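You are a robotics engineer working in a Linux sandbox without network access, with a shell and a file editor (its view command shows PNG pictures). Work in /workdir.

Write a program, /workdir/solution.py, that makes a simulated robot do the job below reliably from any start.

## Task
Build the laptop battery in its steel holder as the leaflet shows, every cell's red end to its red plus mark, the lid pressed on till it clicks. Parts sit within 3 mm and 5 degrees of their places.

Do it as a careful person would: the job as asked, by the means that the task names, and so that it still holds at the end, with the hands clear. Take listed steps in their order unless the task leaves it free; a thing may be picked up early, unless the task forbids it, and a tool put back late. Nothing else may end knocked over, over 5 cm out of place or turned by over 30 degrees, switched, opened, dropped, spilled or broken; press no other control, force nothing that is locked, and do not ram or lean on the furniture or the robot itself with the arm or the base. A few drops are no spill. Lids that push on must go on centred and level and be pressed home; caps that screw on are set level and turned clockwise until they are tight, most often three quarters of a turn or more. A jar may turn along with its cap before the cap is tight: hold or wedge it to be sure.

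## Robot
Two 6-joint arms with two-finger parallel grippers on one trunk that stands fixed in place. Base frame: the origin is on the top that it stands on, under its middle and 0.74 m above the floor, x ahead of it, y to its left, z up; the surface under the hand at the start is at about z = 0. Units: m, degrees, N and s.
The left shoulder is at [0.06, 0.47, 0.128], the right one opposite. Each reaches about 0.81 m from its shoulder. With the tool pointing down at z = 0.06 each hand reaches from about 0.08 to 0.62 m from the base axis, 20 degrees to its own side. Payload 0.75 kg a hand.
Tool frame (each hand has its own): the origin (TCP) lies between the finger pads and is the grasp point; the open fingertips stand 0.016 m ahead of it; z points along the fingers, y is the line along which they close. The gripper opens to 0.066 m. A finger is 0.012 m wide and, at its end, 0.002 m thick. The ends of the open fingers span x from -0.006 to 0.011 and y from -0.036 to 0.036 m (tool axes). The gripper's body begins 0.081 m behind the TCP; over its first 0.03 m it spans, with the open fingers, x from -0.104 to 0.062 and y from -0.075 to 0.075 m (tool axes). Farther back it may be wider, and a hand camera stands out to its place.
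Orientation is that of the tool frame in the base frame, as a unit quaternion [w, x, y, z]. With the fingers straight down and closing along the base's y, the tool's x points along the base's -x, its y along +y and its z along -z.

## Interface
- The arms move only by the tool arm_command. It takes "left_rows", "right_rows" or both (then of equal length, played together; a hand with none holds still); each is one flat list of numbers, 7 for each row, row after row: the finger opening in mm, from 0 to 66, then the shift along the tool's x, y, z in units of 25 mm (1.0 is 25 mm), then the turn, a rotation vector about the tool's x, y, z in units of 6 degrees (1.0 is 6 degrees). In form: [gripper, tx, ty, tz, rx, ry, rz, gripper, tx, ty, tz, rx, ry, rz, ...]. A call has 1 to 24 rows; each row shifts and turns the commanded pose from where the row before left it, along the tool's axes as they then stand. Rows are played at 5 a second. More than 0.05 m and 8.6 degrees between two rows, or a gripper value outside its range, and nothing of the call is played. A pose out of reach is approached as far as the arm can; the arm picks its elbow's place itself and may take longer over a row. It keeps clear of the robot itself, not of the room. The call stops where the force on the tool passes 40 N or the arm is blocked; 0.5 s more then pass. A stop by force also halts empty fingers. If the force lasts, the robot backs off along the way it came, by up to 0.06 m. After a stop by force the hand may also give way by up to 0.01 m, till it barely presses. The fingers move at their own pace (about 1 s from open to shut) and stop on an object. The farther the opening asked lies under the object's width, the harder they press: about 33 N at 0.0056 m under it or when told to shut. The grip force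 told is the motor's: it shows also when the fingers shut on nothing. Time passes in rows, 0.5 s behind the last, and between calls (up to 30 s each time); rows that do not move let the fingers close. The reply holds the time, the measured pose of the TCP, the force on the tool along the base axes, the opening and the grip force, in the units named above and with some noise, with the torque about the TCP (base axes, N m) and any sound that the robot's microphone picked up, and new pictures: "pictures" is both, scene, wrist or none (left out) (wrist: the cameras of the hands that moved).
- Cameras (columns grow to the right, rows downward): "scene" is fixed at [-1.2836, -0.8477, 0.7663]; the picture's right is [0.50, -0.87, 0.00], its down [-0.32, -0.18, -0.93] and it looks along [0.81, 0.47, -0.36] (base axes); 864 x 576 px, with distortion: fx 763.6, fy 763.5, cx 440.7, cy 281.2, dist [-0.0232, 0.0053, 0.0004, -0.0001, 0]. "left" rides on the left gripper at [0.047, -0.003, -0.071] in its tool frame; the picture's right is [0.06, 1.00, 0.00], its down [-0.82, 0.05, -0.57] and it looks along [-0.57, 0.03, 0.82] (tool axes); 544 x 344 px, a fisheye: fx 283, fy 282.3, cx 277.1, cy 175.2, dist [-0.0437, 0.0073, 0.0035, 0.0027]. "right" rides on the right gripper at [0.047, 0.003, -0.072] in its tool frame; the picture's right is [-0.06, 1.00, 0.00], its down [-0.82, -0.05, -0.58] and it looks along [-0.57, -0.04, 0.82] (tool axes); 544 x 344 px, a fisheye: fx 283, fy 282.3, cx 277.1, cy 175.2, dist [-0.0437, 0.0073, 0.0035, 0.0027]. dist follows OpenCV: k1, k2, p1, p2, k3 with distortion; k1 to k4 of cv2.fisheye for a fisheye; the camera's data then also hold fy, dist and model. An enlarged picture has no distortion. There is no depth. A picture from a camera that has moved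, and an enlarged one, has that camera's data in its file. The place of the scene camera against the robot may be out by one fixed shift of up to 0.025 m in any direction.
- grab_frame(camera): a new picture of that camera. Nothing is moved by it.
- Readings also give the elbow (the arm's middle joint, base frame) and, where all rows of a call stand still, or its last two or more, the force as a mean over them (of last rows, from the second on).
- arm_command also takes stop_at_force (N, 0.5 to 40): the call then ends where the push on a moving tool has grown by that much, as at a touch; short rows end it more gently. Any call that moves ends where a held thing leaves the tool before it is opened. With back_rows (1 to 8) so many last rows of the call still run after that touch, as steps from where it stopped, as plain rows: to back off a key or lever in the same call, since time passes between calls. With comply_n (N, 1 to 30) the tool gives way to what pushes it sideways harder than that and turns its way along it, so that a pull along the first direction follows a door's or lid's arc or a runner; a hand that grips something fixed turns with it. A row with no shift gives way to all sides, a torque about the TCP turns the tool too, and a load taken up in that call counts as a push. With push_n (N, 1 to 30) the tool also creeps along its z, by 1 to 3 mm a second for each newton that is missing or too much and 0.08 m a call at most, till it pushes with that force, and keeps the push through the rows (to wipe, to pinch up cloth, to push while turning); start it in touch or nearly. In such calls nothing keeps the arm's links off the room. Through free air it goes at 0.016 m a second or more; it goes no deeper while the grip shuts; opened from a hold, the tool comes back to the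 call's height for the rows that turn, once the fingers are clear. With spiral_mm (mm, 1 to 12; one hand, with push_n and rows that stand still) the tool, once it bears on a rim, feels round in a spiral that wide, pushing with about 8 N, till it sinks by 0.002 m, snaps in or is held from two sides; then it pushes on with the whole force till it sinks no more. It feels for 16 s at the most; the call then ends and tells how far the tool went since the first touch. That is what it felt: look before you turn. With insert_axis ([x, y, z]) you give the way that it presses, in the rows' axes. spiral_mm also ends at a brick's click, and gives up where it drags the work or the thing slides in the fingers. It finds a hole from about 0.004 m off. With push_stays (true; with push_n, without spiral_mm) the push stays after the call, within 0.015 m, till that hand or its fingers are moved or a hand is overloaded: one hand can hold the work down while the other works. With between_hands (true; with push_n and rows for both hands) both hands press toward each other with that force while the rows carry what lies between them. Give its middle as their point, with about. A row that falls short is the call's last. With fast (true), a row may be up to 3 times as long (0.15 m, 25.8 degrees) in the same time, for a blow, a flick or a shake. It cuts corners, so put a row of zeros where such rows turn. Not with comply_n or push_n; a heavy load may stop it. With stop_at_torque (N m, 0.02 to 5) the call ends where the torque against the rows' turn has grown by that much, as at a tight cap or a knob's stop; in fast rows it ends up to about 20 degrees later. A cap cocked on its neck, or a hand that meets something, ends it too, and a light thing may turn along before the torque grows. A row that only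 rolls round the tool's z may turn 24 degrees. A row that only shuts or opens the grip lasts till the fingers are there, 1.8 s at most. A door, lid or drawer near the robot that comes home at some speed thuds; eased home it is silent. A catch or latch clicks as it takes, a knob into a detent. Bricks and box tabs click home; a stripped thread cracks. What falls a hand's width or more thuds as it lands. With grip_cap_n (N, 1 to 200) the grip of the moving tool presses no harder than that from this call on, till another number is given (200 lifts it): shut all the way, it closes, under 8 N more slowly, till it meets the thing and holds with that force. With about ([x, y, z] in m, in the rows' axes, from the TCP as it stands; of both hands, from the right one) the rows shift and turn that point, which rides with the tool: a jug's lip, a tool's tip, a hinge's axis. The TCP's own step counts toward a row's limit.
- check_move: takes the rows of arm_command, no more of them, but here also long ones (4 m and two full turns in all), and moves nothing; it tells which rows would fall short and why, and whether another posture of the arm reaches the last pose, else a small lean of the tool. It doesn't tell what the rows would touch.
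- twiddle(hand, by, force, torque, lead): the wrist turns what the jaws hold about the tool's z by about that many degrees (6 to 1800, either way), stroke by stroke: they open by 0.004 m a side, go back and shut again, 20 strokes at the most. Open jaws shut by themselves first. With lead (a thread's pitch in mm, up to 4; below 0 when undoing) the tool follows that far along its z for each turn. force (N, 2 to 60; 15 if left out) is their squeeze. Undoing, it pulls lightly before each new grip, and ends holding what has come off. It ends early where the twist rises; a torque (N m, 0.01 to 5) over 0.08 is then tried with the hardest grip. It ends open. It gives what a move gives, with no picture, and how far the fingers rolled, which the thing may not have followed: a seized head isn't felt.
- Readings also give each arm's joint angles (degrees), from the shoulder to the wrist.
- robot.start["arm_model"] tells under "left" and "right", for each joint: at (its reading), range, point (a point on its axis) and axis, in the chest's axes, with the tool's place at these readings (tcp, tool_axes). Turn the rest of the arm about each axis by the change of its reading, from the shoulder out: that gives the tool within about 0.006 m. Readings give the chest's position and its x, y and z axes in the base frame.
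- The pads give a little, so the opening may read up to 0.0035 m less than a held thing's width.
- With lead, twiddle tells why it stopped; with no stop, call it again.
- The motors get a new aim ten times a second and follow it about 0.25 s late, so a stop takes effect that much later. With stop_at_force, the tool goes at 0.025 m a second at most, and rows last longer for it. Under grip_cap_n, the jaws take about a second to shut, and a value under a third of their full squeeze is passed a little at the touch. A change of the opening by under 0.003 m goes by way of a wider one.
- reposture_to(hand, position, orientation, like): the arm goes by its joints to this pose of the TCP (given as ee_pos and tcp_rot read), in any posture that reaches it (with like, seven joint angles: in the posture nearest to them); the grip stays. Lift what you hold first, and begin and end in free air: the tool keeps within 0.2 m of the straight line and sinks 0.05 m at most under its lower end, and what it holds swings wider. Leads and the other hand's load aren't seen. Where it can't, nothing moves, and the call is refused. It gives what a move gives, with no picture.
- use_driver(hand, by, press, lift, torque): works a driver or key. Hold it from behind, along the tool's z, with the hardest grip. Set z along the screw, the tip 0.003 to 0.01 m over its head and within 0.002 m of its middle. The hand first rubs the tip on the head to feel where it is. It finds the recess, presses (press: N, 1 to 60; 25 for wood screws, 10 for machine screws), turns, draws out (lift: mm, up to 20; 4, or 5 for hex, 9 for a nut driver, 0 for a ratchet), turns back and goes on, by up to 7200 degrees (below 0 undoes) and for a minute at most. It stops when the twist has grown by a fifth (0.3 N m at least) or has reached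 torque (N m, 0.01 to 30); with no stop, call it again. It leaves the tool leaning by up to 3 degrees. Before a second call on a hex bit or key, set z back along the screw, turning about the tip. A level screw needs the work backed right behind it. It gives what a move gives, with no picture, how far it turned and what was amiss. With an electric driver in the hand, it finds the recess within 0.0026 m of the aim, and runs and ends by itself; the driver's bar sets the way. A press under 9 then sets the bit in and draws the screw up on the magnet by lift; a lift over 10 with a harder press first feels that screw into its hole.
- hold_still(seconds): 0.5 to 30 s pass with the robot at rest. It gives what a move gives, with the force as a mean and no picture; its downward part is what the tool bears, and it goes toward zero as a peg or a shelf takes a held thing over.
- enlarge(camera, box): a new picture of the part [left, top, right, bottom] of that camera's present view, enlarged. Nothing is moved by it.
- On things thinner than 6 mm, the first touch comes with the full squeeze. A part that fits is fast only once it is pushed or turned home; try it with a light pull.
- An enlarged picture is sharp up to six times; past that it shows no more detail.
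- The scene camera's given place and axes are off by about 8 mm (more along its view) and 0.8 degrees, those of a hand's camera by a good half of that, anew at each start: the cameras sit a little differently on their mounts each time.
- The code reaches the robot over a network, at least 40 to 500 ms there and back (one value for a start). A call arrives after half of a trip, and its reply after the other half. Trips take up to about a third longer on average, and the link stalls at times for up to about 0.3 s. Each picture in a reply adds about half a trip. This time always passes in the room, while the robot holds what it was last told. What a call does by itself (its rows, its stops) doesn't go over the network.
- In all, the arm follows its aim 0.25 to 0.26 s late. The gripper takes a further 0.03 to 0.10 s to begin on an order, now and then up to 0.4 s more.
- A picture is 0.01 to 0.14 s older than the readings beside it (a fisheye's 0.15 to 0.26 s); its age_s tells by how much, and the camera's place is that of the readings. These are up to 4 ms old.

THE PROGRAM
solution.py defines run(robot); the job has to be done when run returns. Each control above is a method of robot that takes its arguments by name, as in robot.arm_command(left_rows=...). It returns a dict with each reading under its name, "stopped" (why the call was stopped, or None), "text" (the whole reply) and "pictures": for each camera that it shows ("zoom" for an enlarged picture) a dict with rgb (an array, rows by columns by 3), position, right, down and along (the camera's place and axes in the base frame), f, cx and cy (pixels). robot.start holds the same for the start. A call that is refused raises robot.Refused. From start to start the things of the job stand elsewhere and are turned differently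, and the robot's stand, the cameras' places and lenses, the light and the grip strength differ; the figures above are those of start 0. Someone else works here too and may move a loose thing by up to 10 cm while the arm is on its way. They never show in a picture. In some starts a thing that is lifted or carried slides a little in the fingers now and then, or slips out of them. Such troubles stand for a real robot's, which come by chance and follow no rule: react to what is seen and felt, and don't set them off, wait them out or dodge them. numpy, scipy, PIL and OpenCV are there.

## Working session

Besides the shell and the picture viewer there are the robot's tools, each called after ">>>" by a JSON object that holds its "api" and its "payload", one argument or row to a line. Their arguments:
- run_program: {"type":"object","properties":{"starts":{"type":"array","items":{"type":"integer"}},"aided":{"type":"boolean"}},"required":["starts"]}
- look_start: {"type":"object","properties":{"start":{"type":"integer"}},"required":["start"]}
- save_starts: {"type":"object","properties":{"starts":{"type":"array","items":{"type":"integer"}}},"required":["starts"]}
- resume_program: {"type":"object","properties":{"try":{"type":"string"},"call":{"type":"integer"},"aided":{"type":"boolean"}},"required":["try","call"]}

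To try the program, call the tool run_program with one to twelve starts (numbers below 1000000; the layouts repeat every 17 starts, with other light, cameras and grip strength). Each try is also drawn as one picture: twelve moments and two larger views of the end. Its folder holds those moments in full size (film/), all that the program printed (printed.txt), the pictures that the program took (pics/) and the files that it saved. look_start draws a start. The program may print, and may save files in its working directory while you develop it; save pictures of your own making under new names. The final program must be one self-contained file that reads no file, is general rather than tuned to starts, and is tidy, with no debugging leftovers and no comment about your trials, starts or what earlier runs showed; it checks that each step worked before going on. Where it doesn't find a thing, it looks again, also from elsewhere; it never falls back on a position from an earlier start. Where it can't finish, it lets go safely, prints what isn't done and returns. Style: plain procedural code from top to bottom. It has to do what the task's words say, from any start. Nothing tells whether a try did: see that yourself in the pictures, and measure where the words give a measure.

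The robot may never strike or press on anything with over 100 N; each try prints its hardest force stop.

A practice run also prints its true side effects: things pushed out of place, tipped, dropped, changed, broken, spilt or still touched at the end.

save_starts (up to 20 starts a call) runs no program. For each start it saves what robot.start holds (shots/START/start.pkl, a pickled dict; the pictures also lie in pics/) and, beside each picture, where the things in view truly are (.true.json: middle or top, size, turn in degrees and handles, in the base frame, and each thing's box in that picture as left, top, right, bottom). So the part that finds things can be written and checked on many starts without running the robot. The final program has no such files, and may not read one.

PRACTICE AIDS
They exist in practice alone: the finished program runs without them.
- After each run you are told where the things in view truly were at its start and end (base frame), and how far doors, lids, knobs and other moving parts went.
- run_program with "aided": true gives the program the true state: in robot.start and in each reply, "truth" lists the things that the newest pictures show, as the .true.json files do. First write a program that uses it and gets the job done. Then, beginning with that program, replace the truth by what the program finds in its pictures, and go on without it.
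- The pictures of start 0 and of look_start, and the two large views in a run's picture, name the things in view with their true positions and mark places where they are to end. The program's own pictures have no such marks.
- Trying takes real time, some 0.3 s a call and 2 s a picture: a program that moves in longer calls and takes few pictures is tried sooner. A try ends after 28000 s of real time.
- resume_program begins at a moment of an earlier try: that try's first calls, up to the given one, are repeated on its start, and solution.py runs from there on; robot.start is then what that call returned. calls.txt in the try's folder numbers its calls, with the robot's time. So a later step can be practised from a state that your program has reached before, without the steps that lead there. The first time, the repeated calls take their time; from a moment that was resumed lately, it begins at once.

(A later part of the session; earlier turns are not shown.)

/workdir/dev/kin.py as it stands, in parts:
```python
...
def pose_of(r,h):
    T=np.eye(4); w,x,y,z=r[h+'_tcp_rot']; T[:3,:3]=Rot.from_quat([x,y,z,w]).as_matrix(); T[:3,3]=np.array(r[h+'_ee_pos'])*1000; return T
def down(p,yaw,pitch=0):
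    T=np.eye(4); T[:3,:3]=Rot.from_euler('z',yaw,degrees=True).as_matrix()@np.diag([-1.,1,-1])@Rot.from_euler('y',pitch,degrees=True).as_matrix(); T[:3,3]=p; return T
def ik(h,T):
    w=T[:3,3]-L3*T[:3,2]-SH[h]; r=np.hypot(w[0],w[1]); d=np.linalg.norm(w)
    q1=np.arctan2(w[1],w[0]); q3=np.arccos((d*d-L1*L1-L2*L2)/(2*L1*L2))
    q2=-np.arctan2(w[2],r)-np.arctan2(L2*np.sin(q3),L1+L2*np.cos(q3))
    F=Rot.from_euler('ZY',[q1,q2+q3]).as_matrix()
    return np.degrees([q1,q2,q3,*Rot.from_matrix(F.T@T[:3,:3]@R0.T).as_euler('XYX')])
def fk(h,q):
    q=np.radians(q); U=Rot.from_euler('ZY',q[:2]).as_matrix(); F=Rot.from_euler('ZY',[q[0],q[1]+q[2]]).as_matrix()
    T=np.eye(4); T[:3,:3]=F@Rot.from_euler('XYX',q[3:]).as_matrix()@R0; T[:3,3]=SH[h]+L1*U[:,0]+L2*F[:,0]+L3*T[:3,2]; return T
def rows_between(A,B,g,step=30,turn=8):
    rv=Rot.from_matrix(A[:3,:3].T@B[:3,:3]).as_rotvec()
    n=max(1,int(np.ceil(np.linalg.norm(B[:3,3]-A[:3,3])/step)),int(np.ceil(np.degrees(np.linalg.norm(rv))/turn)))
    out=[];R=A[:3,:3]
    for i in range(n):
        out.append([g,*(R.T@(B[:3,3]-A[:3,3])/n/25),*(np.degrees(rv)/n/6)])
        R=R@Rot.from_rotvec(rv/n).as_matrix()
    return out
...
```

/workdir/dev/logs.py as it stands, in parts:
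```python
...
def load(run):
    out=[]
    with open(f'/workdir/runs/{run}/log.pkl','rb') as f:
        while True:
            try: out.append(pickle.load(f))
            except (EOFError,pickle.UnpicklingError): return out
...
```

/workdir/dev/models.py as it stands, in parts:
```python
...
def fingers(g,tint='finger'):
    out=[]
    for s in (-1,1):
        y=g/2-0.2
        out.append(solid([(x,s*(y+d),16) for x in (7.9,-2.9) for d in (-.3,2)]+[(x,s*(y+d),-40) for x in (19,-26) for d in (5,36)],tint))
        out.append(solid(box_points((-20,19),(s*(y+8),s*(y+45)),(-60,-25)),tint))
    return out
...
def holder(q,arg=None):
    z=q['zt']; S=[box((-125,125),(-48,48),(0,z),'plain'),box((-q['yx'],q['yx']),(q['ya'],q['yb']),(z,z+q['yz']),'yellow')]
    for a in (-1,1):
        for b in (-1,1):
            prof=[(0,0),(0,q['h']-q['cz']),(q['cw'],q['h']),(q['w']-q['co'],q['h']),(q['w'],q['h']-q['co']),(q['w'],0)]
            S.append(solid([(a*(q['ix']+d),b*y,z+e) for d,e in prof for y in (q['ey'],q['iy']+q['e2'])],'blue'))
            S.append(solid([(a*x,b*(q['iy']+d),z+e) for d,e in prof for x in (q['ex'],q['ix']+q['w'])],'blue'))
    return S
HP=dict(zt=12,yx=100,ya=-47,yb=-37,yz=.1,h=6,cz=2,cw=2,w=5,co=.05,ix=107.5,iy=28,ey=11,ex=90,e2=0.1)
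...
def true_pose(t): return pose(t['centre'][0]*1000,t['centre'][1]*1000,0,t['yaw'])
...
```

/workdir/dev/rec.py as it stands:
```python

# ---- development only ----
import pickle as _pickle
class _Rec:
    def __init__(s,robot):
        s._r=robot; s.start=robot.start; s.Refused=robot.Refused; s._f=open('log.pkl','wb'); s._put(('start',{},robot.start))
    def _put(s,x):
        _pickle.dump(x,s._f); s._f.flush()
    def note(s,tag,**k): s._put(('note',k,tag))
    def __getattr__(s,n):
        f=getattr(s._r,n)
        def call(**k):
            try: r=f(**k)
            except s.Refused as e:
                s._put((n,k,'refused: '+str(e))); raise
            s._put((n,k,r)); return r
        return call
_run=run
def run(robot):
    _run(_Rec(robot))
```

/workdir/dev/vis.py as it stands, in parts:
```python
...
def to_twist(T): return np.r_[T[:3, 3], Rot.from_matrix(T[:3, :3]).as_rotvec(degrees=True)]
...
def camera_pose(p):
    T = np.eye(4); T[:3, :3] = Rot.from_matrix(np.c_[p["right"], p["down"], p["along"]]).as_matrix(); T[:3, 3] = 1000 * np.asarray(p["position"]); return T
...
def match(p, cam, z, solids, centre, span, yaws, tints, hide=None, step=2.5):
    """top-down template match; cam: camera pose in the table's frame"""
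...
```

```bash
cd /workdir/dev && export OMP_NUM_THREADS=1 OPENBLAS_NUM_THREADS=1 && cat > sag.py <<'E'
from kin import *; from logs import *
import sys
def play(C,rows):
    for w in np.reshape(rows,(-1,7)):
        D=np.eye(4); D[:3,3]=w[1:4]*25; D[:3,:3]=Rot.from_rotvec(w[4:]*6,degrees=True).as_matrix(); C=C@D
    return C
for run in sys.argv[1:]:
    L=load(run); r=L[0][2]; C={h:pose_of(r,h) for h in ('left','right')}; last={h:ik(h,C[h]) for h in C}
    print(run)
    for n,k,r in L[1:]:
        if n=='arm_command':
            for h in C:
                if h+'_rows' in k: C[h]=play(C[h],k[h+'_rows']); hh=h; r0=r
        if n=='hold_still' or (n=='note' and '008' in run):
            if n=='note': r=r0
            q=ik(hh,pose_of(r,hh)); print(hh[0],q.round(),'lag',ik(hh,C[hh])-q,'F',r[hh+'_contact_force'], 'creep',q-ik(hh,pose_of(r0,hh)))
print(r0['text'])
E
python3 sag.py 009_start0 008_start2 | cut -c1-190
```

```text
009_start0
r [109. -95. 133.  -1.  52.  21.] lag [ 0.06 -0.87 -0.46  1.27  0.28 -1.38] F [0.0, -0.4, 0.5] creep [ 0.03  0.14  0.03  0.01  0.09 -0.13]
r [ 112. -107.  144.   -1.   54.   23.] lag [ 0.86 -3.95  1.16  1.23  1.59 -0.04] F [-0.4, 0.9, 0.2] creep [ 0.1  -0.19  0.17  0.08  0.17  0.05]
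r [105. -82. 121.  -1.  51.  16.] lag [-0.2  -2.4   1.2   1.27 -0.08 -1.17] F [-0.1, -0.6, 0.3] creep [-0.12  0.11 -0.23  0.07  0.02 -0.16]
r [110. -84. 124.  -1.  51. -69.] lag [ 0.84 -2.97  1.72  1.39 -0.13 -0.39] F [0.0, 0.9, 0.6] creep [ 0.11 -0.13  0.15  0.   -0.02 -0.01]
r [ 95. -87. 127.  -1.  51. -84.] lag [-0.62 -2.72  1.56  1.37  0.14 -1.38] F [-0.2, 1.7, 0.0] creep [-0.05 -0.17  0.21 -0.   -0.04 -0.05]
r [127. -92. 133.  -1.  51. 128.] lag [ 1.53 -3.11  1.24  1.14  0.19  0.69] F [-0.4, 1.0, -0.1] creep [ 0.13 -0.04  0.17 -0.03  0.03  0.03]
r [ 115. -100.  139.   -1.   52.  116.] lag [-8.29 -6.86  3.98  1.14  1.82 -9.11] F [-1.8, 0.8, -1.0] creep [-0.13 -0.08  0.18  0.06 -0.   -0.17]
r [115. -97. 122.  -1.  66. 116.] lag [-5.93 -6.06  3.36  1.16  1.43 -6.53] F [0.6, -0.9, 0.8] creep [ 0.02  0.06 -0.18  0.06 -0.03 -0.12]
r [111. -79. 119.  -2.  52. 156.] lag [-5.97 -4.69  3.96  1.6  -0.78 -6.38] F [-0.4, -0.8, -1.0] creep [-0.03  0.06 -0.21 -0.09 -0.1   0.13]
r [104. -70. 106.  -2.  55. 101.] lag [-5.24 -3.72  3.61  1.54 -1.11 -6.24] F [-0.1, -0.9, 0.2] creep [-0.07  0.12 -0.19 -0.03 -0.04 -0.05]
r [ 83. -92. 132.  -1.  51.  89.] lag [ -9.45  -2.5    1.55   1.28  -0.01 -10.08] F [0.1, 1.6, -0.5] creep [-0.14 -0.17  0.18 -0.   -0.02 -0.02]
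r [ 75. -75. 111.  -1.  54.  81.] lag [-6.94 -0.93  0.59  1.42 -0.12 -7.59] F [-0.1, 0.3, 0.3] creep [ 0.02  0.01 -0.06 -0.16 -0.44  0.23]
r [ 70. -88. 126.  -2.  52. -14.] lag [ -9.    -0.46  -0.2    1.67  -0.05 -10.55] F [0.6, 2.0, 0.3] creep [-0.04 -0.17  0.2  -0.   -0.03  0.05]
r [ 65. -97. 135.  -1.  52. -19.] lag [-10.21   0.14  -0.65   1.07   0.16 -10.96] F [-0.2, 0.6, -1.5] creep [-0.26 -0.08  0.14  0.19 -0.   -0.21]
r [  57.  -91.  129.   -1.   52. -117.] lag [-8.65  1.88 -2.1   1.44  0.09 -9.69] F [-0.7, -1.1, -0.3] creep [-0.01  0.1  -0.32 -0.12  0.16  0.07]
008_start2
l [-75. -98. 100.   6. 108.  16.] lag [ 0.37  0.33 -1.15 -0.75  0.4   0.32] F [0.1, 1.6, -1.1] creep [0. 0. 0. 0. 0. 0.]
l [-77. -87.  89.   6. 108.  13.] lag [ 0.04  0.08 -0.92 -0.98  0.18  0.02] F [0.2, 1.4, -1.3] creep [0. 0. 0. 0. 0. 0.]
l [-80. -42.  30.   5. 123.  12.] lag [-0.05 -0.26 -0.91 -1.06  0.32 -0.02] F [-1.0, 4.3, -1.5] creep [0. 0. 0. 0. 0. 0.]
l [-77. -71.  86.   1.  77.  22.] lag [ 0.38 -1.18 -0.1  -0.94  0.04  0.6 ] F [0.8, -2.6, 0.1] creep [0. 0. 0. 0. 0. 0.]
l [-76. -67.  95.   1.  62.  22.] lag [ 0.2  -0.11 -0.14 -1.1   0.15  0.47] F [-0.5, -0.2, 1.3] creep [0. 0. 0. 0. 0. 0.]
l [-80. -52.  74.   1.  69.  18.] lag [-0.23  0.02 -1.38 -1.19  0.3   0.2 ] F [-1.4, 2.7, 0.1] creep [0. 0. 0. 0. 0. 0.]
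l [-80. -52.  74.   1.  69.  18.] lag [-0.21 -0.06 -1.23 -1.19  0.23  0.22] F [0.2, 2.2, 0.2] creep [0. 0. 0. 0. 0. 0.]
l [-77. -51.  70.   1.  73. -68.] lag [ 0.47 -0.48 -0.83 -1.15  0.1   0.3 ] F [-0.3, 1.7, 0.2] creep [0. 0. 0. 0. 0. 0.]
l [ -69. -106.  124.    1.   72.  -62.] lag [ 0.63 -0.37  0.07 -1.07  0.    0.19] F [0.2, -2.1, 0.7] creep [0. 0. 0. 0. 0. 0.]
l [ -82. -103.  136.    1.   56.  -77.] lag [-0.57  0.41 -0.1  -1.21 -0.11  0.37] F [0.2, -0.7, 1.2] creep [0. 0. 0. 0. 0. 0.]
r [ 74. -99.  99.  -6. 108. -17.] lag [ 0.27  0.81 -0.99  0.31  0.41 -0.04] F [0.5, -0.7, -1.1] creep [0. 0. 0. 0. 0. 0.]
r [ 77. -88.  89.  -5. 108. -14.] lag [ 0.2   0.78 -0.79  0.44  0.33  0.34] F [-0.3, -1.8, -1.2] creep [0. 0. 0. 0. 0. 0.]
r [ 80. -44.  30.  -5. 123. -12.] lag [ 0.31  0.92 -1.04  0.44  0.34  0.39] F [-0.5, -3.9, -1.0] creep [0. 0. 0. 0. 0. 0.]
r [ 80. -71.  84.  -0.  77.  -1.] lag [ 0.4  -0.15 -0.17  0.36  0.03  0.39] F [0.4, 2.4, 0.2] creep [0. 0. 0. 0. 0. 0.]
r [ 80. -66.  92.  -0.  63.  -0.] lag [ 0.23  0.74  0.3   0.38 -0.28  0.14] F [0.2, -0.3, 0.9] creep [0. 0. 0. 0. 0. 0.]
r [ 81. -50.  69.  -0.  71.  -0.] lag [ 0.09  0.56 -0.53  0.43 -0.08  0.03] F [-1.0, -1.9, 0.4] creep [0. 0. 0. 0. 0. 0.]
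r [ 81. -50.  69.  -0.  71.  -0.] lag [ 0.08  0.47 -0.32  0.5   0.05 -0.1 ] F [0.4, -0.8, 0.7] creep [0. 0. 0. 0. 0. 0.]
r [ 78. -49.  65.  -0.  75.  86.] lag [-0.44  0.16 -0.23  0.4  -0.22  0.08] F [0.3, -1.4, 0.7] creep [0. 0. 0. 0. 0. 0.]
r [104. -95. 117.   5.  87.  16.] lag [-0.18  1.2  -0.15  1.16  0.06 -0.53] F [-0.7, 0.6, -0.1] creep [0. 0. 0. 0. 0. 0.]
r [109. -99. 133.  -1.  56.  22.] lag [ 0.04  0.36  0.08  1.13 -0.26 -0.59] F [-0.4, 2.0, 0.5] creep [0. 0. 0. 0. 0. 0.]
r [ 85. -95. 118.  -3.  87.  -5.] lag [-0.57  1.11 -0.71  0.51  0.03 -0.52] F [-0.5, -1.4, -1.3] creep [0. 0. 0. 0. 0. 0.]
r [  83. -100.  134.   -1.   56.   -8.] lag [-0.17  0.48  0.42  0.51 -0.36 -0.32] F [0.4, 0.9, 0.9] creep [0. 0. 0. 0. 0. 0.]
r [ 63. -90. 113.  -9.  84. -27.] lag [-0.12  0.59 -0.53 -0.25  0.6   0.2 ] F [-0.8, -0.9, -1.0] creep [0. 0. 0. 0. 0. 0.]
r [ 56. -93. 128.   0.  54. -37.] lag [ 0.36 -0.06  0.33 -0.49  0.14  0.91] F [0.7, 1.6, -0.6] creep [0. 0. 0. 0. 0. 0.]
r [ 64. -84. 117.   0.  56.  61.] lag [ 0.43  0.84 -0.73 -0.13  0.1   0.79] F [-0.3, -2.4, -0.3] creep [0. 0. 0. 0. 0. 0.]
time_s: 101.2
left_ee_pos: [0.1612, 0.3019, 0.1982]
left_tcp_rot: [0.002, 0.708, 0.706, 0.008]
left_contact_force: [0.4, 0.3, 0.5]
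left_mean force: [-0.14, 0.2, -0.5]
left_wrist_torque: [-0.03, 0.0, 0.04]
left_opening: 0.066
left_grip_force: 0.0
left_joint angles: [60.0, -31.0, 0.0, 124.4, -1.0, 86.6, -30.2]
left_elbow: [0.008, 0.5588, 0.4161]
right_ee_pos: [0.1579, -0.3025, 0.1972]
right_tcp_rot: [0.002, 0.708, -0.707, 0.0]
right_contact_force: [-0.7, 0.2, -0.9]
right_mean force: [-0.33, 0.2, -1.22]
right_wrist_torque: [0.05, 0.03, -0.02]
right_opening: 0.066
right_grip_force: 0.0
right_joint angles: [59.6, -31.3, 0.0, 124.8, 0.0, 86.7, -30.6]
right_elbow: [0.0068, -0.5599, 0.4149]
right joints allow a turn about the tool's z of: [200.0, -140.0]
chest position: [0.0001, 0.0001, 0.1279]
chest axes: [[1.0, 0.0, 0.0], [0.0, 1.0, 0.0], [0.0, 0.0, 1.0]]
```

```bash
cd /workdir/dev && python3 -c "
from logs import *
L=load('009_start0')
import re
for i,(n,k,r) in enumerate(L):
    if n=='arm_command':
        x=[l for l in r['text'].split('\n') if not re.match('left_|right_|chest|time_s|right joints allow|left joints allow',l)]
        if x: print(i,r['stopped'],x)
print(L[0][2]['arm_model']['right'])
print([k for k in L[1][2]])
" | cut -c1-900
```

```text
9 None ["right hand out of reach, approached as far as the arm can: row 3 (row 3: the arm would meet the robot's body; short by 0.01 m and 0.0 degrees)"]
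39 None ["right hand out of reach, approached as far as the arm can: row 3 (row 3: the arm would meet the robot's body; short by 0.03 m and 0.0 degrees)"]
{'at': [0.01, -3.7, 0.0, 99.31, 0.07, 85.51, 0.08], 'range': [[-175.0, 175.0], [-104.0, 70.0], [0.0, 0.0], [2.0, 178.0], [-175.0, 175.0], [-105.0, 126.0], [-175.0, 175.0]], 'point': [[0.06, -0.47, -0.048], [0.06, -0.47, 0.0], [0.06, -0.47, 0.0], [0.1001, -0.47, 0.3033], [0.2991, -0.47, 0.2837], [0.3986, -0.4699, 0.2739], [0.3966, -0.4698, 0.1692]], 'axis': [[0.0, 0.0, 1.0], [-0.0002, 1.0, 0.0], [0.0, 0.0, 0.0], [-0.0002, 1.0, 0.0], [0.9952, 0.0002, -0.0978], [0.0, 1.0, 0.0012], [-0.0196, 0.0012, -0.9998]], 'slides': [False, False, False, False, False, False, False], 'tcp': [0.3948, -0.4697, 0.0742], 'tool_axes': [[-0.9998, 0.0021, 0.0188], [0.0022, 1.0, 0.0012], [-0.0188, 0.0012, -0.9998]]}
['stopped', 'text', 'time_s', 'left_ee_pos', 'left_tcp_rot', 'left_contact_force', 'left_mean force', 'left_wrist_torque', 'left_opening', 'left_grip_force', 'left_joint angles', 'left_elbow', 'right_ee_pos', 'right_tcp_rot', 'right_contact_force', 'right_mean force', 'right_wrist_torque', 'right_opening', 'right_grip_force', 'right_joint angles', 'right_elbow', "right joints allow a turn about the tool's z of", 'chest position', 'chest axes', 'truth', 'pictures']
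```

```bash
cd /workdir && cat dev/kin.py > solution.py && cat >> solution.py <<'E'
SLACK=np.array([.32,.6,.42,.25,.27,.45])
def run(robot):
    r=robot.start; seen={}
    for t in r['truth']: seen.setdefault(t['name'],[]).append(t)
    h='right'; lag=np.zeros(6); LOG=[]
    def step(want,relax=0,still=1,soft=.06,tag=None):
        nonlocal r,lag
        now=ik(h,pose_of(r,h)); push=SLACK*np.clip((want-now)/soft,-1,1)
        rows=rows_between(fk(h,now+lag),fk(h,want+push),40)+[[40,0,0,0,0,0,0]]*still
        if relax: rows+=rows_between(fk(h,want+push),fk(h,want+push*(1-relax)),40)
        for i in range(0,len(rows),24):
            r=robot.arm_command(**{h+'_rows':[float(v) for w in rows[i:i+24] for v in w]})
        new=ik(h,pose_of(r,h)); old=lag
        lag=np.clip(want+push-new,-SLACK,SLACK)
        mv=(new-now)*np.sign(push)>.06
        lag[mv]=(SLACK*np.sign(push))[mv]
        lag=lag-push*relax
        LOG.append(dict(tag=tag,now=now,want=want,new=new,push=push,lag=old,t=r['time_s'],F=r[h+'_contact_force']))
    step(ik(h,down([200,-330,230],0)))
    t=seen['steel battery holder'][0]; c=np.array(t['centre'])*1000; c[2]=60; yaw=t['yaw']%180
    step(ik(h,down(c+[0,0,80],yaw))); step(ik(h,down(c,yaw)))
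    rng=np.random.default_rng(0)
    for relax in (0,.8):
        for k in range(12):
            G=down(c+rng.normal(0,2,3),yaw+rng.normal(0,.7))
            for i in range(7): step(ik(h,G),relax,1+2*(relax>0),tag=(relax,k,i))
            robot.note('v',hand=h); r=robot.arm_command(right_rows=[40,0,0,0,0,0,0],pictures='wrist')
    pickle.dump(LOG,open('servo.pkl','wb'))
E
cat dev/rec.py >> solution.py
```

```text
(no output)
```

>>> {"api": "run_program", "payload": {
  "starts": [0,2],
  "aided": true
}}

```text
start 0: the program ran to its end; ended at 245 s after 195 calls; force stops 0; side effects: none; picture: runs/010_start0/film.png
truly, at the start (base frame, m): steel battery holder middle [0.151, 0.02, 0.009], turned -74.0 degrees; lower battery shell middle [-0.009, -0.273, 0.006], turned -90.0 degrees; contact plate middle [0.189, -0.157, 0.014], turned -95.0 degrees; contact plate middle [0.186, -0.197, 0.014], turned -95.0 degrees; protection board middle [0.181, -0.285, 0.013], turned -95.0 degrees; lithium cell middle [0.052, 0.328, 0.014], turned -8.0 degrees; lithium cell middle [0.045, 0.279, 0.014], turned 172.0 degrees; lithium cell middle [0.039, 0.229, 0.014], turned -8.0 degrees; lithium cell middle [0.151, 0.315, 0.014], turned -8.0 degrees; lithium cell middle [0.144, 0.265, 0.014], turned -8.0 degrees; lithium cell middle [0.138, 0.216, 0.014], turned 172.0 degrees; battery lid middle [0.076, -0.241, 0.007], turned -86.0 degrees; slotted parts rack middle [0.182, -0.245, 0.007], turned -95.0 degrees; leaflet middle [0.415, -0.091, 0.133], turned -102.0 degrees; cell rack middle [0.095, 0.272, 0.004], turned -98.0 degrees
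truly, at the end (base frame, m): steel battery holder middle [0.151, 0.02, 0.009], turned -74.0 degrees; lower battery shell middle [-0.009, -0.273, 0.006], turned -90.0 degrees; contact plate middle [0.189, -0.157, 0.014], turned -95.0 degrees; contact plate middle [0.186, -0.197, 0.014], turned -95.0 degrees; protection board middle [0.181, -0.285, 0.013], turned -95.0 degrees; lithium cell middle [0.052, 0.328, 0.014], turned -8.0 degrees; lithium cell middle [0.045, 0.279, 0.014], turned 172.0 degrees; lithium cell middle [0.039, 0.229, 0.014], turned -8.0 degrees; lithium cell middle [0.151, 0.315, 0.014], turned -8.0 degrees; lithium cell middle [0.144, 0.265, 0.014], turned -8.0 degrees; lithium cell middle [0.138, 0.216, 0.014], turned 172.0 degrees; battery lid middle [0.076, -0.241, 0.007], turned -86.0 degrees; cell rack middle [0.095, 0.272, 0.004], turned -98.0 degrees; slotted parts rack middle [0.182, -0.245, 0.007], turned -95.0 degrees; leaflet middle [0.415, -0.091, 0.133], turned -102.0 degrees

start 2: the program ran to its end; ended at 272 s after 195 calls; force stops 0; side effects: none; picture: runs/010_start2/film.png
truly, at the start (base frame, m): steel battery holder middle [0.138, 0.007, 0.009], turned -99.0 degrees; lower battery shell middle [-0.004, -0.28, 0.006], turned -93.0 degrees; contact plate middle [0.185, -0.191, 0.014], turned -88.0 degrees; contact plate middle [0.187, -0.231, 0.014], turned -88.0 degrees; protection board middle [0.193, -0.319, 0.013], turned -88.0 degrees; lithium cell middle [0.091, 0.339, 0.014], turned -6.0 degrees; lithium cell middle [0.085, 0.289, 0.014], turned 174.0 degrees; lithium cell middle [0.08, 0.239, 0.014], turned -6.0 degrees; lithium cell middle [0.19, 0.328, 0.014], turned -6.0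 degrees; lithium cell middle [0.185, 0.278, 0.014], turned -6.0 degrees; lithium cell middle [0.179, 0.228, 0.014], turned 174.0 degrees; battery lid middle [0.084, -0.275, 0.007], turned -89.0 degrees; leaflet middle [0.355, -0.067, 0.133], turned -87.0 degrees; slotted parts rack middle [0.189, -0.279, 0.007], turned -88.0 degrees; cell rack middle [0.135, 0.284, 0.004], turned -96.0 degrees
truly, at the end (base frame, m): steel battery holder middle [0.138, 0.007, 0.009], turned -99.0 degrees; lower battery shell middle [-0.004, -0.28, 0.006], turned -93.0 degrees; contact plate middle [0.185, -0.191, 0.014], turned -88.0 degrees; contact plate middle [0.187, -0.231, 0.014], turned -88.0 degrees; protection board middle [0.193, -0.319, 0.013], turned -88.0 degrees; lithium cell middle [0.091, 0.339, 0.014], turned -6.0 degrees; lithium cell middle [0.085, 0.289, 0.014], turned 174.0 degrees; lithium cell middle [0.08, 0.239, 0.014], turned -6.0 degrees; lithium cell middle [0.19, 0.328, 0.014], turned -6.0 degrees; lithium cell middle [0.185, 0.278, 0.014], turned -6.0 degrees; lithium cell middle [0.179, 0.228, 0.014], turned 174.0 degrees; battery lid middle [0.084, -0.275, 0.007], turned -89.0 degrees; leaflet middle [0.355, -0.067, 0.133], turned -87.0 degrees; cell rack middle [0.135, 0.284, 0.004], turned -96.0 degrees; slotted parts rack middle [0.189, -0.279, 0.007], turned -88.0 degrees
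```

```bash
cd /workdir/dev && export OMP_NUM_THREADS=1 OPENBLAS_NUM_THREADS=1 && cat > sv.py <<'E'
from kin import *
import sys
for run in sys.argv[1:]:
    L=[l for l in pickle.load(open(f'../runs/{run}/servo.pkl','rb')) if l['tag']]
    for relax in sorted({l['tag'][0] for l in L}):
        E=[]
        for l in L:
            if l['tag'][0]==relax:
                A,B=fk('right',l['want']),fk('right',l['new']); E.append(np.r_[B[:3,3]-A[:3,3],Rot.from_matrix(B[:3,:3]@A[:3,:3].T).as_rotvec(degrees=True)])
        E=np.reshape(E,(12,-1,6)); print(run,relax); print(np.sqrt((E**2).mean(0)).T)
for l in L[14:28]+L[98:112]: print(l['tag'],'err',l['want']-l['now'],'lag',l['lag'],'mv',l['new']-l['now'])
E
python3 sv.py 010_start0 010_start2; cat > sv2.py <<'E'
from models import *
from kin import ik, fk
Hq=dict(HP,ya=-46.8,yb=-35.85,ix=107.45,iy=28.35,w=4.5,h=6.2,ey=12.2,ex=91.8); S=holder(Hq)
for run in ('010_start0','010_start2'):
    L=load(run); W=true_pose([t for t in L[0][2]['truth'] if 'holder' in t['name']][0]); E=[]
    for n,k,r in L[1:]:
        if n=='arm_command' and r['pictures']:
            p=r['pictures']['right']; cam=camera_pose(p); tool=inv(cam)@pose_of(r,'right')
            T,o,inl=fit([p],inv(cam)@W,S,[(tool,fingers(36))],[10,10,10,3,3,3] if not E else [2,2,2,.02,.02,1],(20,14,10,8,5,3,2) if not E else (4,3,2))
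            if not E: W=cam@T
            E.append(to_twist(inv(W)@cam@T))
    print(np.array(E)[:,[0,1,2,5]].T)
E
python3 sv2.py
```

```text
010_start0 0
[[1.31 1.52 1.21 1.15 0.66 1.09 1.04]
 [1.69 1.65 2.06 1.73 1.38 1.38 1.58]
 [1.79 1.38 1.87 1.54 1.75 0.7  1.29]
 [0.46 0.39 0.57 0.44 0.38 0.33 0.42]
 [0.4  0.37 0.35 0.25 0.2  0.28 0.3 ]
 [0.31 0.2  0.33 0.44 0.31 0.35 0.44]]
010_start0 0.8
[[1.16 1.19 1.25 1.19 1.06 0.9  0.85]
 [1.29 1.58 1.49 1.64 1.32 1.56 1.4 ]
 [1.33 1.21 1.72 2.05 1.45 1.53 1.36]
 [0.32 0.37 0.42 0.41 0.37 0.42 0.42]
 [0.18 0.22 0.24 0.23 0.27 0.21 0.27]
 [0.31 0.36 0.33 0.27 0.32 0.42 0.38]]
010_start2 0
[[1.29 1.08 1.71 1.19 1.47 1.38 1.33]
 [1.68 1.56 1.88 2.13 1.57 1.55 1.63]
 [1.82 1.24 1.28 1.6  1.05 0.86 1.17]
 [0.39 0.34 0.56 0.62 0.42 0.43 0.36]
 [0.31 0.32 0.36 0.38 0.39 0.38 0.3 ]
 [0.36 0.29 0.46 0.43 0.49 0.5  0.43]]
010_start2 0.8
[[1.16 1.06 1.28 1.36 0.83 1.15 0.92]
 [1.48 1.07 1.14 1.42 1.46 1.42 1.39]
 [0.74 0.77 1.65 1.51 0.9  1.32 1.06]
 [0.38 0.27 0.27 0.33 0.22 0.34 0.34]
 [0.21 0.26 0.29 0.26 0.29 0.34 0.2 ]
 [0.38 0.45 0.39 0.32 0.42 0.46 0.38]]
(0, 2, 0) err [-0.04 -0.33  1.38 -0.31 -1.4   1.01] lag [-0.32 -0.35  0.42  0.25  0.27 -0.45] mv [-0.06 -0.15  1.16 -0.6  -2.03  1.2 ]
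(0, 2, 1) err [ 0.02 -0.18  0.23  0.29  0.62 -0.19] lag [-0.17 -0.6   0.42 -0.25 -0.27  0.45] mv [ 0.07 -0.36  0.57  0.35  0.71 -0.22]
(0, 2, 2) err [-0.05  0.18 -0.34 -0.06 -0.09  0.03] lag [ 0.32 -0.6   0.42  0.25  0.27 -0.45] mv [-0.2   0.07 -0.61 -0.04 -0.04 -0.03]
(0, 2, 3) err [ 0.15  0.11  0.27 -0.03 -0.05  0.05] lag [-0.32  0.6  -0.42 -0.25 -0.27  0.24] mv [ 0.09  0.1   0.45 -0.2  -0.25  0.41]
(0, 2, 4) err [ 0.06  0.01 -0.19  0.17  0.19 -0.36] lag [ 0.32  0.6   0.42 -0.25 -0.27  0.45] mv [ 0.08  0.   -0.08  0.75  0.39 -1.24]
(0, 2, 5) err [-0.02  0.   -0.1  -0.58 -0.2   0.88] lag [ 0.32  0.07 -0.42  0.25  0.27 -0.45] mv [ 0.01  0.07 -0.22 -1.15 -0.59  1.79]
(0, 2, 6) err [-0.03 -0.06  0.12  0.57  0.39 -0.91] lag [-0.11  0.6  -0.42 -0.25 -0.27  0.45] mv [-0.01 -0.37  0.22  0.98  0.87 -1.23]
(0, 3, 0) err [ 0.4   0.69 -0.48 -0.41 -0.49  1.29] lag [-0.18 -0.6   0.42  0.25  0.27 -0.45] mv [ 0.41  0.47 -0.86 -0.61 -0.63  1.26]
(0, 3, 1) err [-0.02  0.22  0.38  0.2   0.14  0.02] lag [ 0.32  0.6  -0.42 -0.25 -0.27  0.45] mv [-0.01  0.1   0.59  0.52  0.4   0.06]
(0, 3, 2) err [-0.    0.12 -0.21 -0.32 -0.26 -0.04] lag [-0.08  0.6   0.42  0.25  0.27  0.45] mv [-0.01  0.25 -0.42 -0.56 -0.45 -0.71]
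(0, 3, 3) err [ 0.   -0.13  0.21  0.24  0.19  0.68] lag [-0.02  0.6  -0.42 -0.25 -0.27 -0.45] mv [-0.01 -0.01  0.37  0.47  0.33  1.21]
(0, 3, 4) err [ 0.01 -0.12 -0.16 -0.23 -0.14 -0.53] lag [ 0.04 -0.6   0.42  0.25  0.27  0.45] mv [ 0.08 -0.37 -0.02 -0.52 -0.7  -0.87]
(0, 3, 5) err [-0.06  0.25 -0.14  0.29  0.57  0.34] lag [ 0.32 -0.6  -0.42 -0.25 -0.27 -0.45] mv [-0.25  0.11 -0.09  0.36  0.9   1.  ]
(0, 3, 6) err [ 0.19  0.14 -0.05 -0.07 -0.33 -0.66] lag [-0.32  0.6  -0.42  0.25  0.27  0.45] mv [ 0.07  0.34 -0.05 -0.33 -0.48 -1.44]
(0.8, 2, 0) err [-0.07  0.14  0.05  0.22  0.23  1.21] lag [ 0.05  0.12 -0.08 -0.05 -0.24 -0.09] mv [-0.26  0.37 -0.18  0.15  1.05  1.8 ]
(0.8, 2, 1) err [ 0.2  -0.22  0.23  0.07 -0.82 -0.59] lag [-0.06  0.12  0.14  0.05  0.05  0.09] mv [ 0.21 -0.01 -0.06  0.35 -0.96 -1.05]
(0.8, 2, 2) err [-0.02 -0.21  0.29 -0.28  0.14  0.46] lag [ 0.06 -0.12  0.08  0.05 -0.05 -0.09] mv [-0.07 -0.38  0.67 -0.71 -0.02  0.99]
(0.8, 2, 3) err [ 0.05  0.17 -0.37  0.44  0.16 -0.54] lag [-0.25 -0.12  0.08 -0.05  0.05  0.09] mv [ 0.36  0.02 -0.46  0.73  0.   -0.87]
(0.8, 2, 4) err [-0.31  0.15  0.08 -0.29  0.15  0.33] lag [ 0.1   0.12 -0.08  0.05  0.05 -0.09] mv [-0.38  0.32 -0.08 -0.65  0.28  0.73]
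(0.8, 2, 5) err [ 0.07 -0.17  0.16  0.36 -0.13 -0.41] lag [-0.06  0.12  0.08 -0.05  0.05  0.09] mv [ 0.09 -0.01  0.18  0.86 -0.11 -1.09]
(0.8, 2, 6) err [-0.02 -0.16 -0.02 -0.5  -0.02  0.69] lag [ 0.06 -0.12  0.08  0.05 -0.05 -0.09] mv [-0.06 -0.36  0.13 -0.64 -0.31  0.89]
(0.8, 3, 0) err [ 0.14 -0.87  0.52  0.22  0.78 -0.25] lag [ 0.01 -0.12 -0.18 -0.05 -0.18  0.09] mv [-0.01 -0.8   0.56  0.6   1.27 -0.69]
(0.8, 3, 1) err [ 0.15 -0.07 -0.04 -0.38 -0.49  0.45] lag [ 0.06 -0.12  0.08  0.05  0.05 -0.09] mv [ 0.32 -0.01 -0.09 -0.9  -0.38  1.26]
(0.8, 3, 2) err [-0.17 -0.06  0.05  0.53 -0.11 -0.81] lag [ 0.06 -0.12 -0.2  -0.05 -0.05  0.09] mv [-0.27 -0.12  0.26  0.63 -0.5  -1.38]
(0.8, 3, 3) err [ 0.1   0.05 -0.21 -0.11  0.39  0.57] lag [-0.06 -0.12  0.16  0.05 -0.05 -0.09] mv [ 0.11 -0.04 -0.5  -0.28  0.76  0.85]
(0.8, 3, 4) err [-0.    0.09  0.29  0.17 -0.37 -0.28] lag [ 0.06  0.16 -0.08 -0.05  0.05  0.09] mv [ 0.04  0.07  0.4   0.36 -0.61 -0.31]
(0.8, 3, 5) err [-0.04  0.02 -0.11 -0.18  0.24  0.03] lag [-0.05  0.12  0.08  0.05 -0.05 -0.09] mv [-0.05  0.   -0.1  -0.28  0.33 -0.04]
(0.8, 3, 6) err [ 0.    0.02 -0.01  0.09 -0.09  0.07] lag [-0.05  0.06 -0.08 -0.05  0.05  0.12] mv [ 0.    0.04 -0.05  0.18 -0.14  0.35]
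[[-0.   -0.07  0.08  0.11  0.13  0.03 -0.18  0.04  0.03  0.01  0.05  0.04 -0.14 -0.08 -0.04 -0.1  -0.19 -0.02 -0.22  0.06 -0.03  0.03  0.05 -0.01]
 [-0.   -0.16 -0.02  0.11  0.1  -0.02  0.07 -0.02 -0.03 -0.12 -0.09  0.01  0.01 -0.    0.07 -0.38 -0.18  0.29 -0.03  0.08  0.17 -0.02 -0.13 -0.14]
 [ 0.    0.09 -0.18 -0.22 -0.21 -0.14 -0.11 -0.12  0.05 -0.03 -0.23 -0.1   0.16  0.01  0.1  -0.02  0.05  0.05  0.33 -0.18 -0.04 -0.18 -0.17 -0.05]
 [-0.   -0.02 -0.06 -0.06 -0.05 -0.02 -0.02 -0.05 -0.02 -0.02 -0.03 -0.02  0.03 -0.01 -0.05 -0.02 -0.   -0.05 -0.01  0.01 -0.07 -0.   -0.01 -0.01]]
[[-0.   -0.4   0.26 -0.14 -0.02  0.18  0.24  0.11 -0.14 -0.33 -0.41 -0.36 -0.2  -0.02 -0.12 -0.5  -0.66  0.16 -0.39 -0.55 -0.03 -0.4  -0.21 -0.34]
 [ 0.    0.04 -0.34  0.05 -0.1  -0.15 -0.35 -0.47 -0.27 -0.   -0.34  0.27  0.08  0.21 -0.    0.07  0.34 -0.1   0.35  0.15 -0.28 -0.18 -0.32  0.29]
 [ 0.    0.62 -0.33  0.23  0.06 -0.27 -0.34 -0.09  0.27  0.51  0.72  0.48  0.29 -0.04  0.19  0.78  0.95 -0.26  0.52  0.83  0.11  0.69  0.4   0.46]
 [-0.   -0.12 -0.04  0.34 -0.06  0.04 -0.04 -0.03 -0.07 -0.11 -0.19 -0.07 -0.15 -0.07 -0.18 -0.2  -0.3  -0.16 -0.09 -0.27 -0.05 -0.17 -0.01 -0.16]]
```

```bash
cd /workdir/dev && export OMP_NUM_THREADS=1 OPENBLAS_NUM_THREADS=1 && cat > sv3.py <<'E'
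from kin import *; from logs import *
import sys
def play(C,rows):
    for w in np.reshape(rows,(-1,7)):
        D=np.eye(4); D[:3,3]=w[1:4]*25; D[:3,:3]=Rot.from_rotvec(w[4:]*6,degrees=True).as_matrix(); C=C@D
    return C
def trace(run,h='right',skip=0):
    L=load(run); C=pose_of(L[0][2],h); A=[];Q=[];t=[]
    for n,k,r in L[1:]:
        if n=='arm_command' and h+'_rows' in k:
            C=play(C,k[h+'_rows']); A.append(ik(h,C)); Q.append(ik(h,pose_of(r,h))); t.append(r['time_s'])
    return np.array(A)[skip:],np.array(Q)[skip:],np.array(t)[skip:]
def plot(series,out,H=170,W=1500):
    im=np.full((H*len(series),W,3),255,np.uint8)
    for j,S in enumerate(series):
        lo=min(s.min() for s in S); hi=max(s.max() for s in S)
        for g in np.arange(np.ceil(lo*2)/2,hi,.5): y=int(j*H+H-5-(g-lo)/(hi-lo)*(H-10)); cv2.line(im,(0,y),(W,y),(220,220,220))
        cv2.line(im,(0,j*H),(W,j*H),(0,0,0))
        for s,c in zip(S,[(0,0,255),(255,0,0),(0,150,0)]):
            P=np.c_[np.linspace(5,W-5,len(s)),j*H+H-5-(s-lo)/(hi-lo)*(H-10)].astype(np.int32); cv2.polylines(im,[P],False,c,1,cv2.LINE_AA)
            for p in P: cv2.circle(im,tuple(p),2,c,-1)
    cv2.imwrite('/workdir/pics/'+out,im)
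if __name__=='__main__':
    A,Q,t=trace(sys.argv[1],skip=3); n=96
    plot([(A[:n,j]-np.mean((A-Q)[:n,j]),Q[:n,j]) for j in range(6)],'m1.png'); print(np.diff(t)[:20])
E
python3 sv3.py 010_start0
```

```text
[0.9 1.  1.  1.  1.  1.  0.8 1.  1.  1.  1.  1.  1.  1.  0.8 1.  1.  1.  1.  1. ]
```

View /workdir/pics/m1.png

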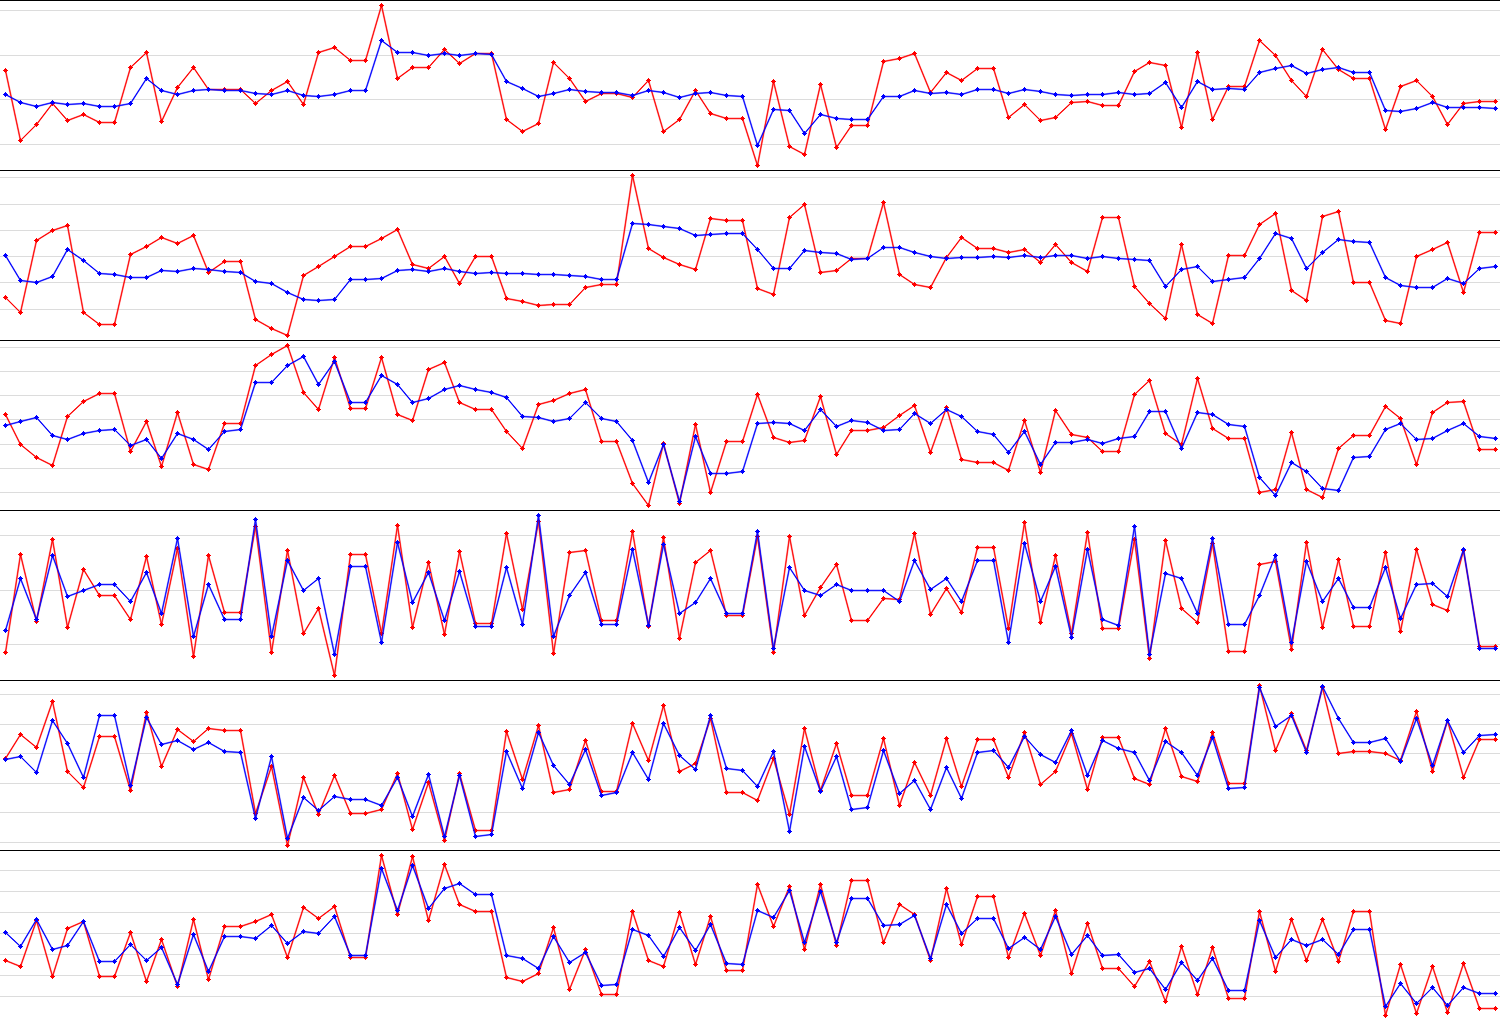

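```bash
cd /workdir && cat dev/kin.py > solution.py && cat >> solution.py <<'E'
def run(robot):
    r=robot.start; h='right'; C=pose_of(r,h); LOG=[]
    def note(): LOG.append((r['time_s'],ik(h,C),ik(h,pose_of(r,h)),r.get(h+'_mean force',r[h+'_contact_force']),r[h+'_wrist_torque']))
    def go(B):
        nonlocal r,C
        rows=rows_between(C,B,40)+[[40,0,0,0,0,0,0]]*2
        for i in range(0,len(rows),24): r=robot.arm_command(**{h+'_rows':[float(v) for w in rows[i:i+24] for v in w]})
        C=B; note()
    def wait(n):
        nonlocal r
        for i in range(n): r=robot.hold_still(seconds=4); note()
    go(down([200,-330,230],0)); go(down([150,0,150],90)); go(down([150,0,60],90)); wait(15)
    for d in (.1,-.1,.2,-.2,.3,-.3,.4,-.4,.5,-.5,.7,-.7):
        go(fk(h,ik(h,C)+d)); wait(8)
    pickle.dump(LOG,open('servo.pkl','wb'))
E
```

```text
(no output)
```

>>> {"api": "run_program", "payload": {
  "starts": [0],
  "aided": true
}}

```text
start 0: the program ran to its end; ended at 530 s after 126 calls; force stops 0; side effects: none; picture: runs/011_start0/film.png
truly, at the start (base frame, m): steel battery holder middle [0.151, 0.02, 0.009], turned -74.0 degrees; lower battery shell middle [-0.009, -0.273, 0.006], turned -90.0 degrees; contact plate middle [0.189, -0.157, 0.014], turned -95.0 degrees; contact plate middle [0.186, -0.197, 0.014], turned -95.0 degrees; protection board middle [0.181, -0.285, 0.013], turned -95.0 degrees; lithium cell middle [0.052, 0.328, 0.014], turned -8.0 degrees; lithium cell middle [0.045, 0.279, 0.014], turned 172.0 degrees; lithium cell middle [0.039, 0.229, 0.014], turned -8.0 degrees; lithium cell middle [0.151, 0.315, 0.014], turned -8.0 degrees; lithium cell middle [0.144, 0.265, 0.014], turned -8.0 degrees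; lithium cell middle [0.138, 0.216, 0.014], turned 172.0 degrees; battery lid middle [0.076, -0.241, 0.007], turned -86.0 degrees; slotted parts rack middle [0.182, -0.245, 0.007], turned -95.0 degrees; leaflet middle [0.415, -0.091, 0.133], turned -102.0 degrees; cell rack middle [0.095, 0.272, 0.004], turned -98.0 degrees
truly, at the end (base frame, m): steel battery holder middle [0.151, 0.02, 0.009], turned -74.0 degrees; lower battery shell middle [-0.009, -0.273, 0.006], turned -90.0 degrees; contact plate middle [0.189, -0.157, 0.014], turned -95.0 degrees; contact plate middle [0.186, -0.197, 0.014], turned -95.0 degrees; protection board middle [0.181, -0.285, 0.013], turned -95.0 degrees; lithium cell middle [0.052, 0.328, 0.014], turned -8.0 degrees; lithium cell middle [0.045, 0.279, 0.014], turned 172.0 degrees; lithium cell middle [0.039, 0.229, 0.014], turned -8.0 degrees; lithium cell middle [0.151, 0.315, 0.014], turned -8.0 degrees; lithium cell middle [0.144, 0.265, 0.014], turned -8.0 degrees; lithium cell middle [0.138, 0.216, 0.014], turned 172.0 degrees; battery lid middle [0.076, -0.241, 0.007], turned -86.0 degrees; slotted parts rack middle [0.182, -0.245, 0.007], turned -95.0 degrees; leaflet middle [0.415, -0.091, 0.133], turned -102.0 degrees; cell rack middle [0.095, 0.272, 0.004], turned -98.0 degrees
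```

```bash
cd /workdir/dev && python3 -c "
from sv3 import *
L=pickle.load(open('../runs/011_start0/servo.pkl','rb'))[2:]
A=np.array([l[1] for l in L]);Q=np.array([l[2] for l in L]);F=np.array([l[3]+l[4] for l in L])
q=Q[0]; T=fk('right',q)
J=np.array([np.r_[(fk('right',q+1e-3*e)-T)[:3,3]/1000,Rot.from_matrix(fk('right',q+1e-3*e)[:3,:3]@T[:3,:3].T).as_rotvec()]/np.radians(1e-3) for e in np.eye(6)])
tau=-F@J.T; lag=A-Q; lag-=lag[16:].mean(0); S=[]
for j in range(6):
    k,c=np.polyfit(lag[:,j],tau[:,j],1); print(j,'Nm/deg %.2f off %.2f noise deg %.3f'%(k,c,np.std(tau[:,j]-k*lag[:,j])/k)); S.append((Q[:,j]+lag[:,j],Q[:,j]))
plot(S,'m1.png')
"
```

```text
0 Nm/deg 0.18 off -0.00 noise deg 0.261
1 Nm/deg 0.61 off -0.00 noise deg 0.133
2 Nm/deg 0.14 off -0.03 noise deg 1.409
3 Nm/deg 0.17 off -0.01 noise deg 0.222
4 Nm/deg 0.23 off -0.03 noise deg 0.401
5 Nm/deg 0.07 off 0.00 noise deg 0.298
```

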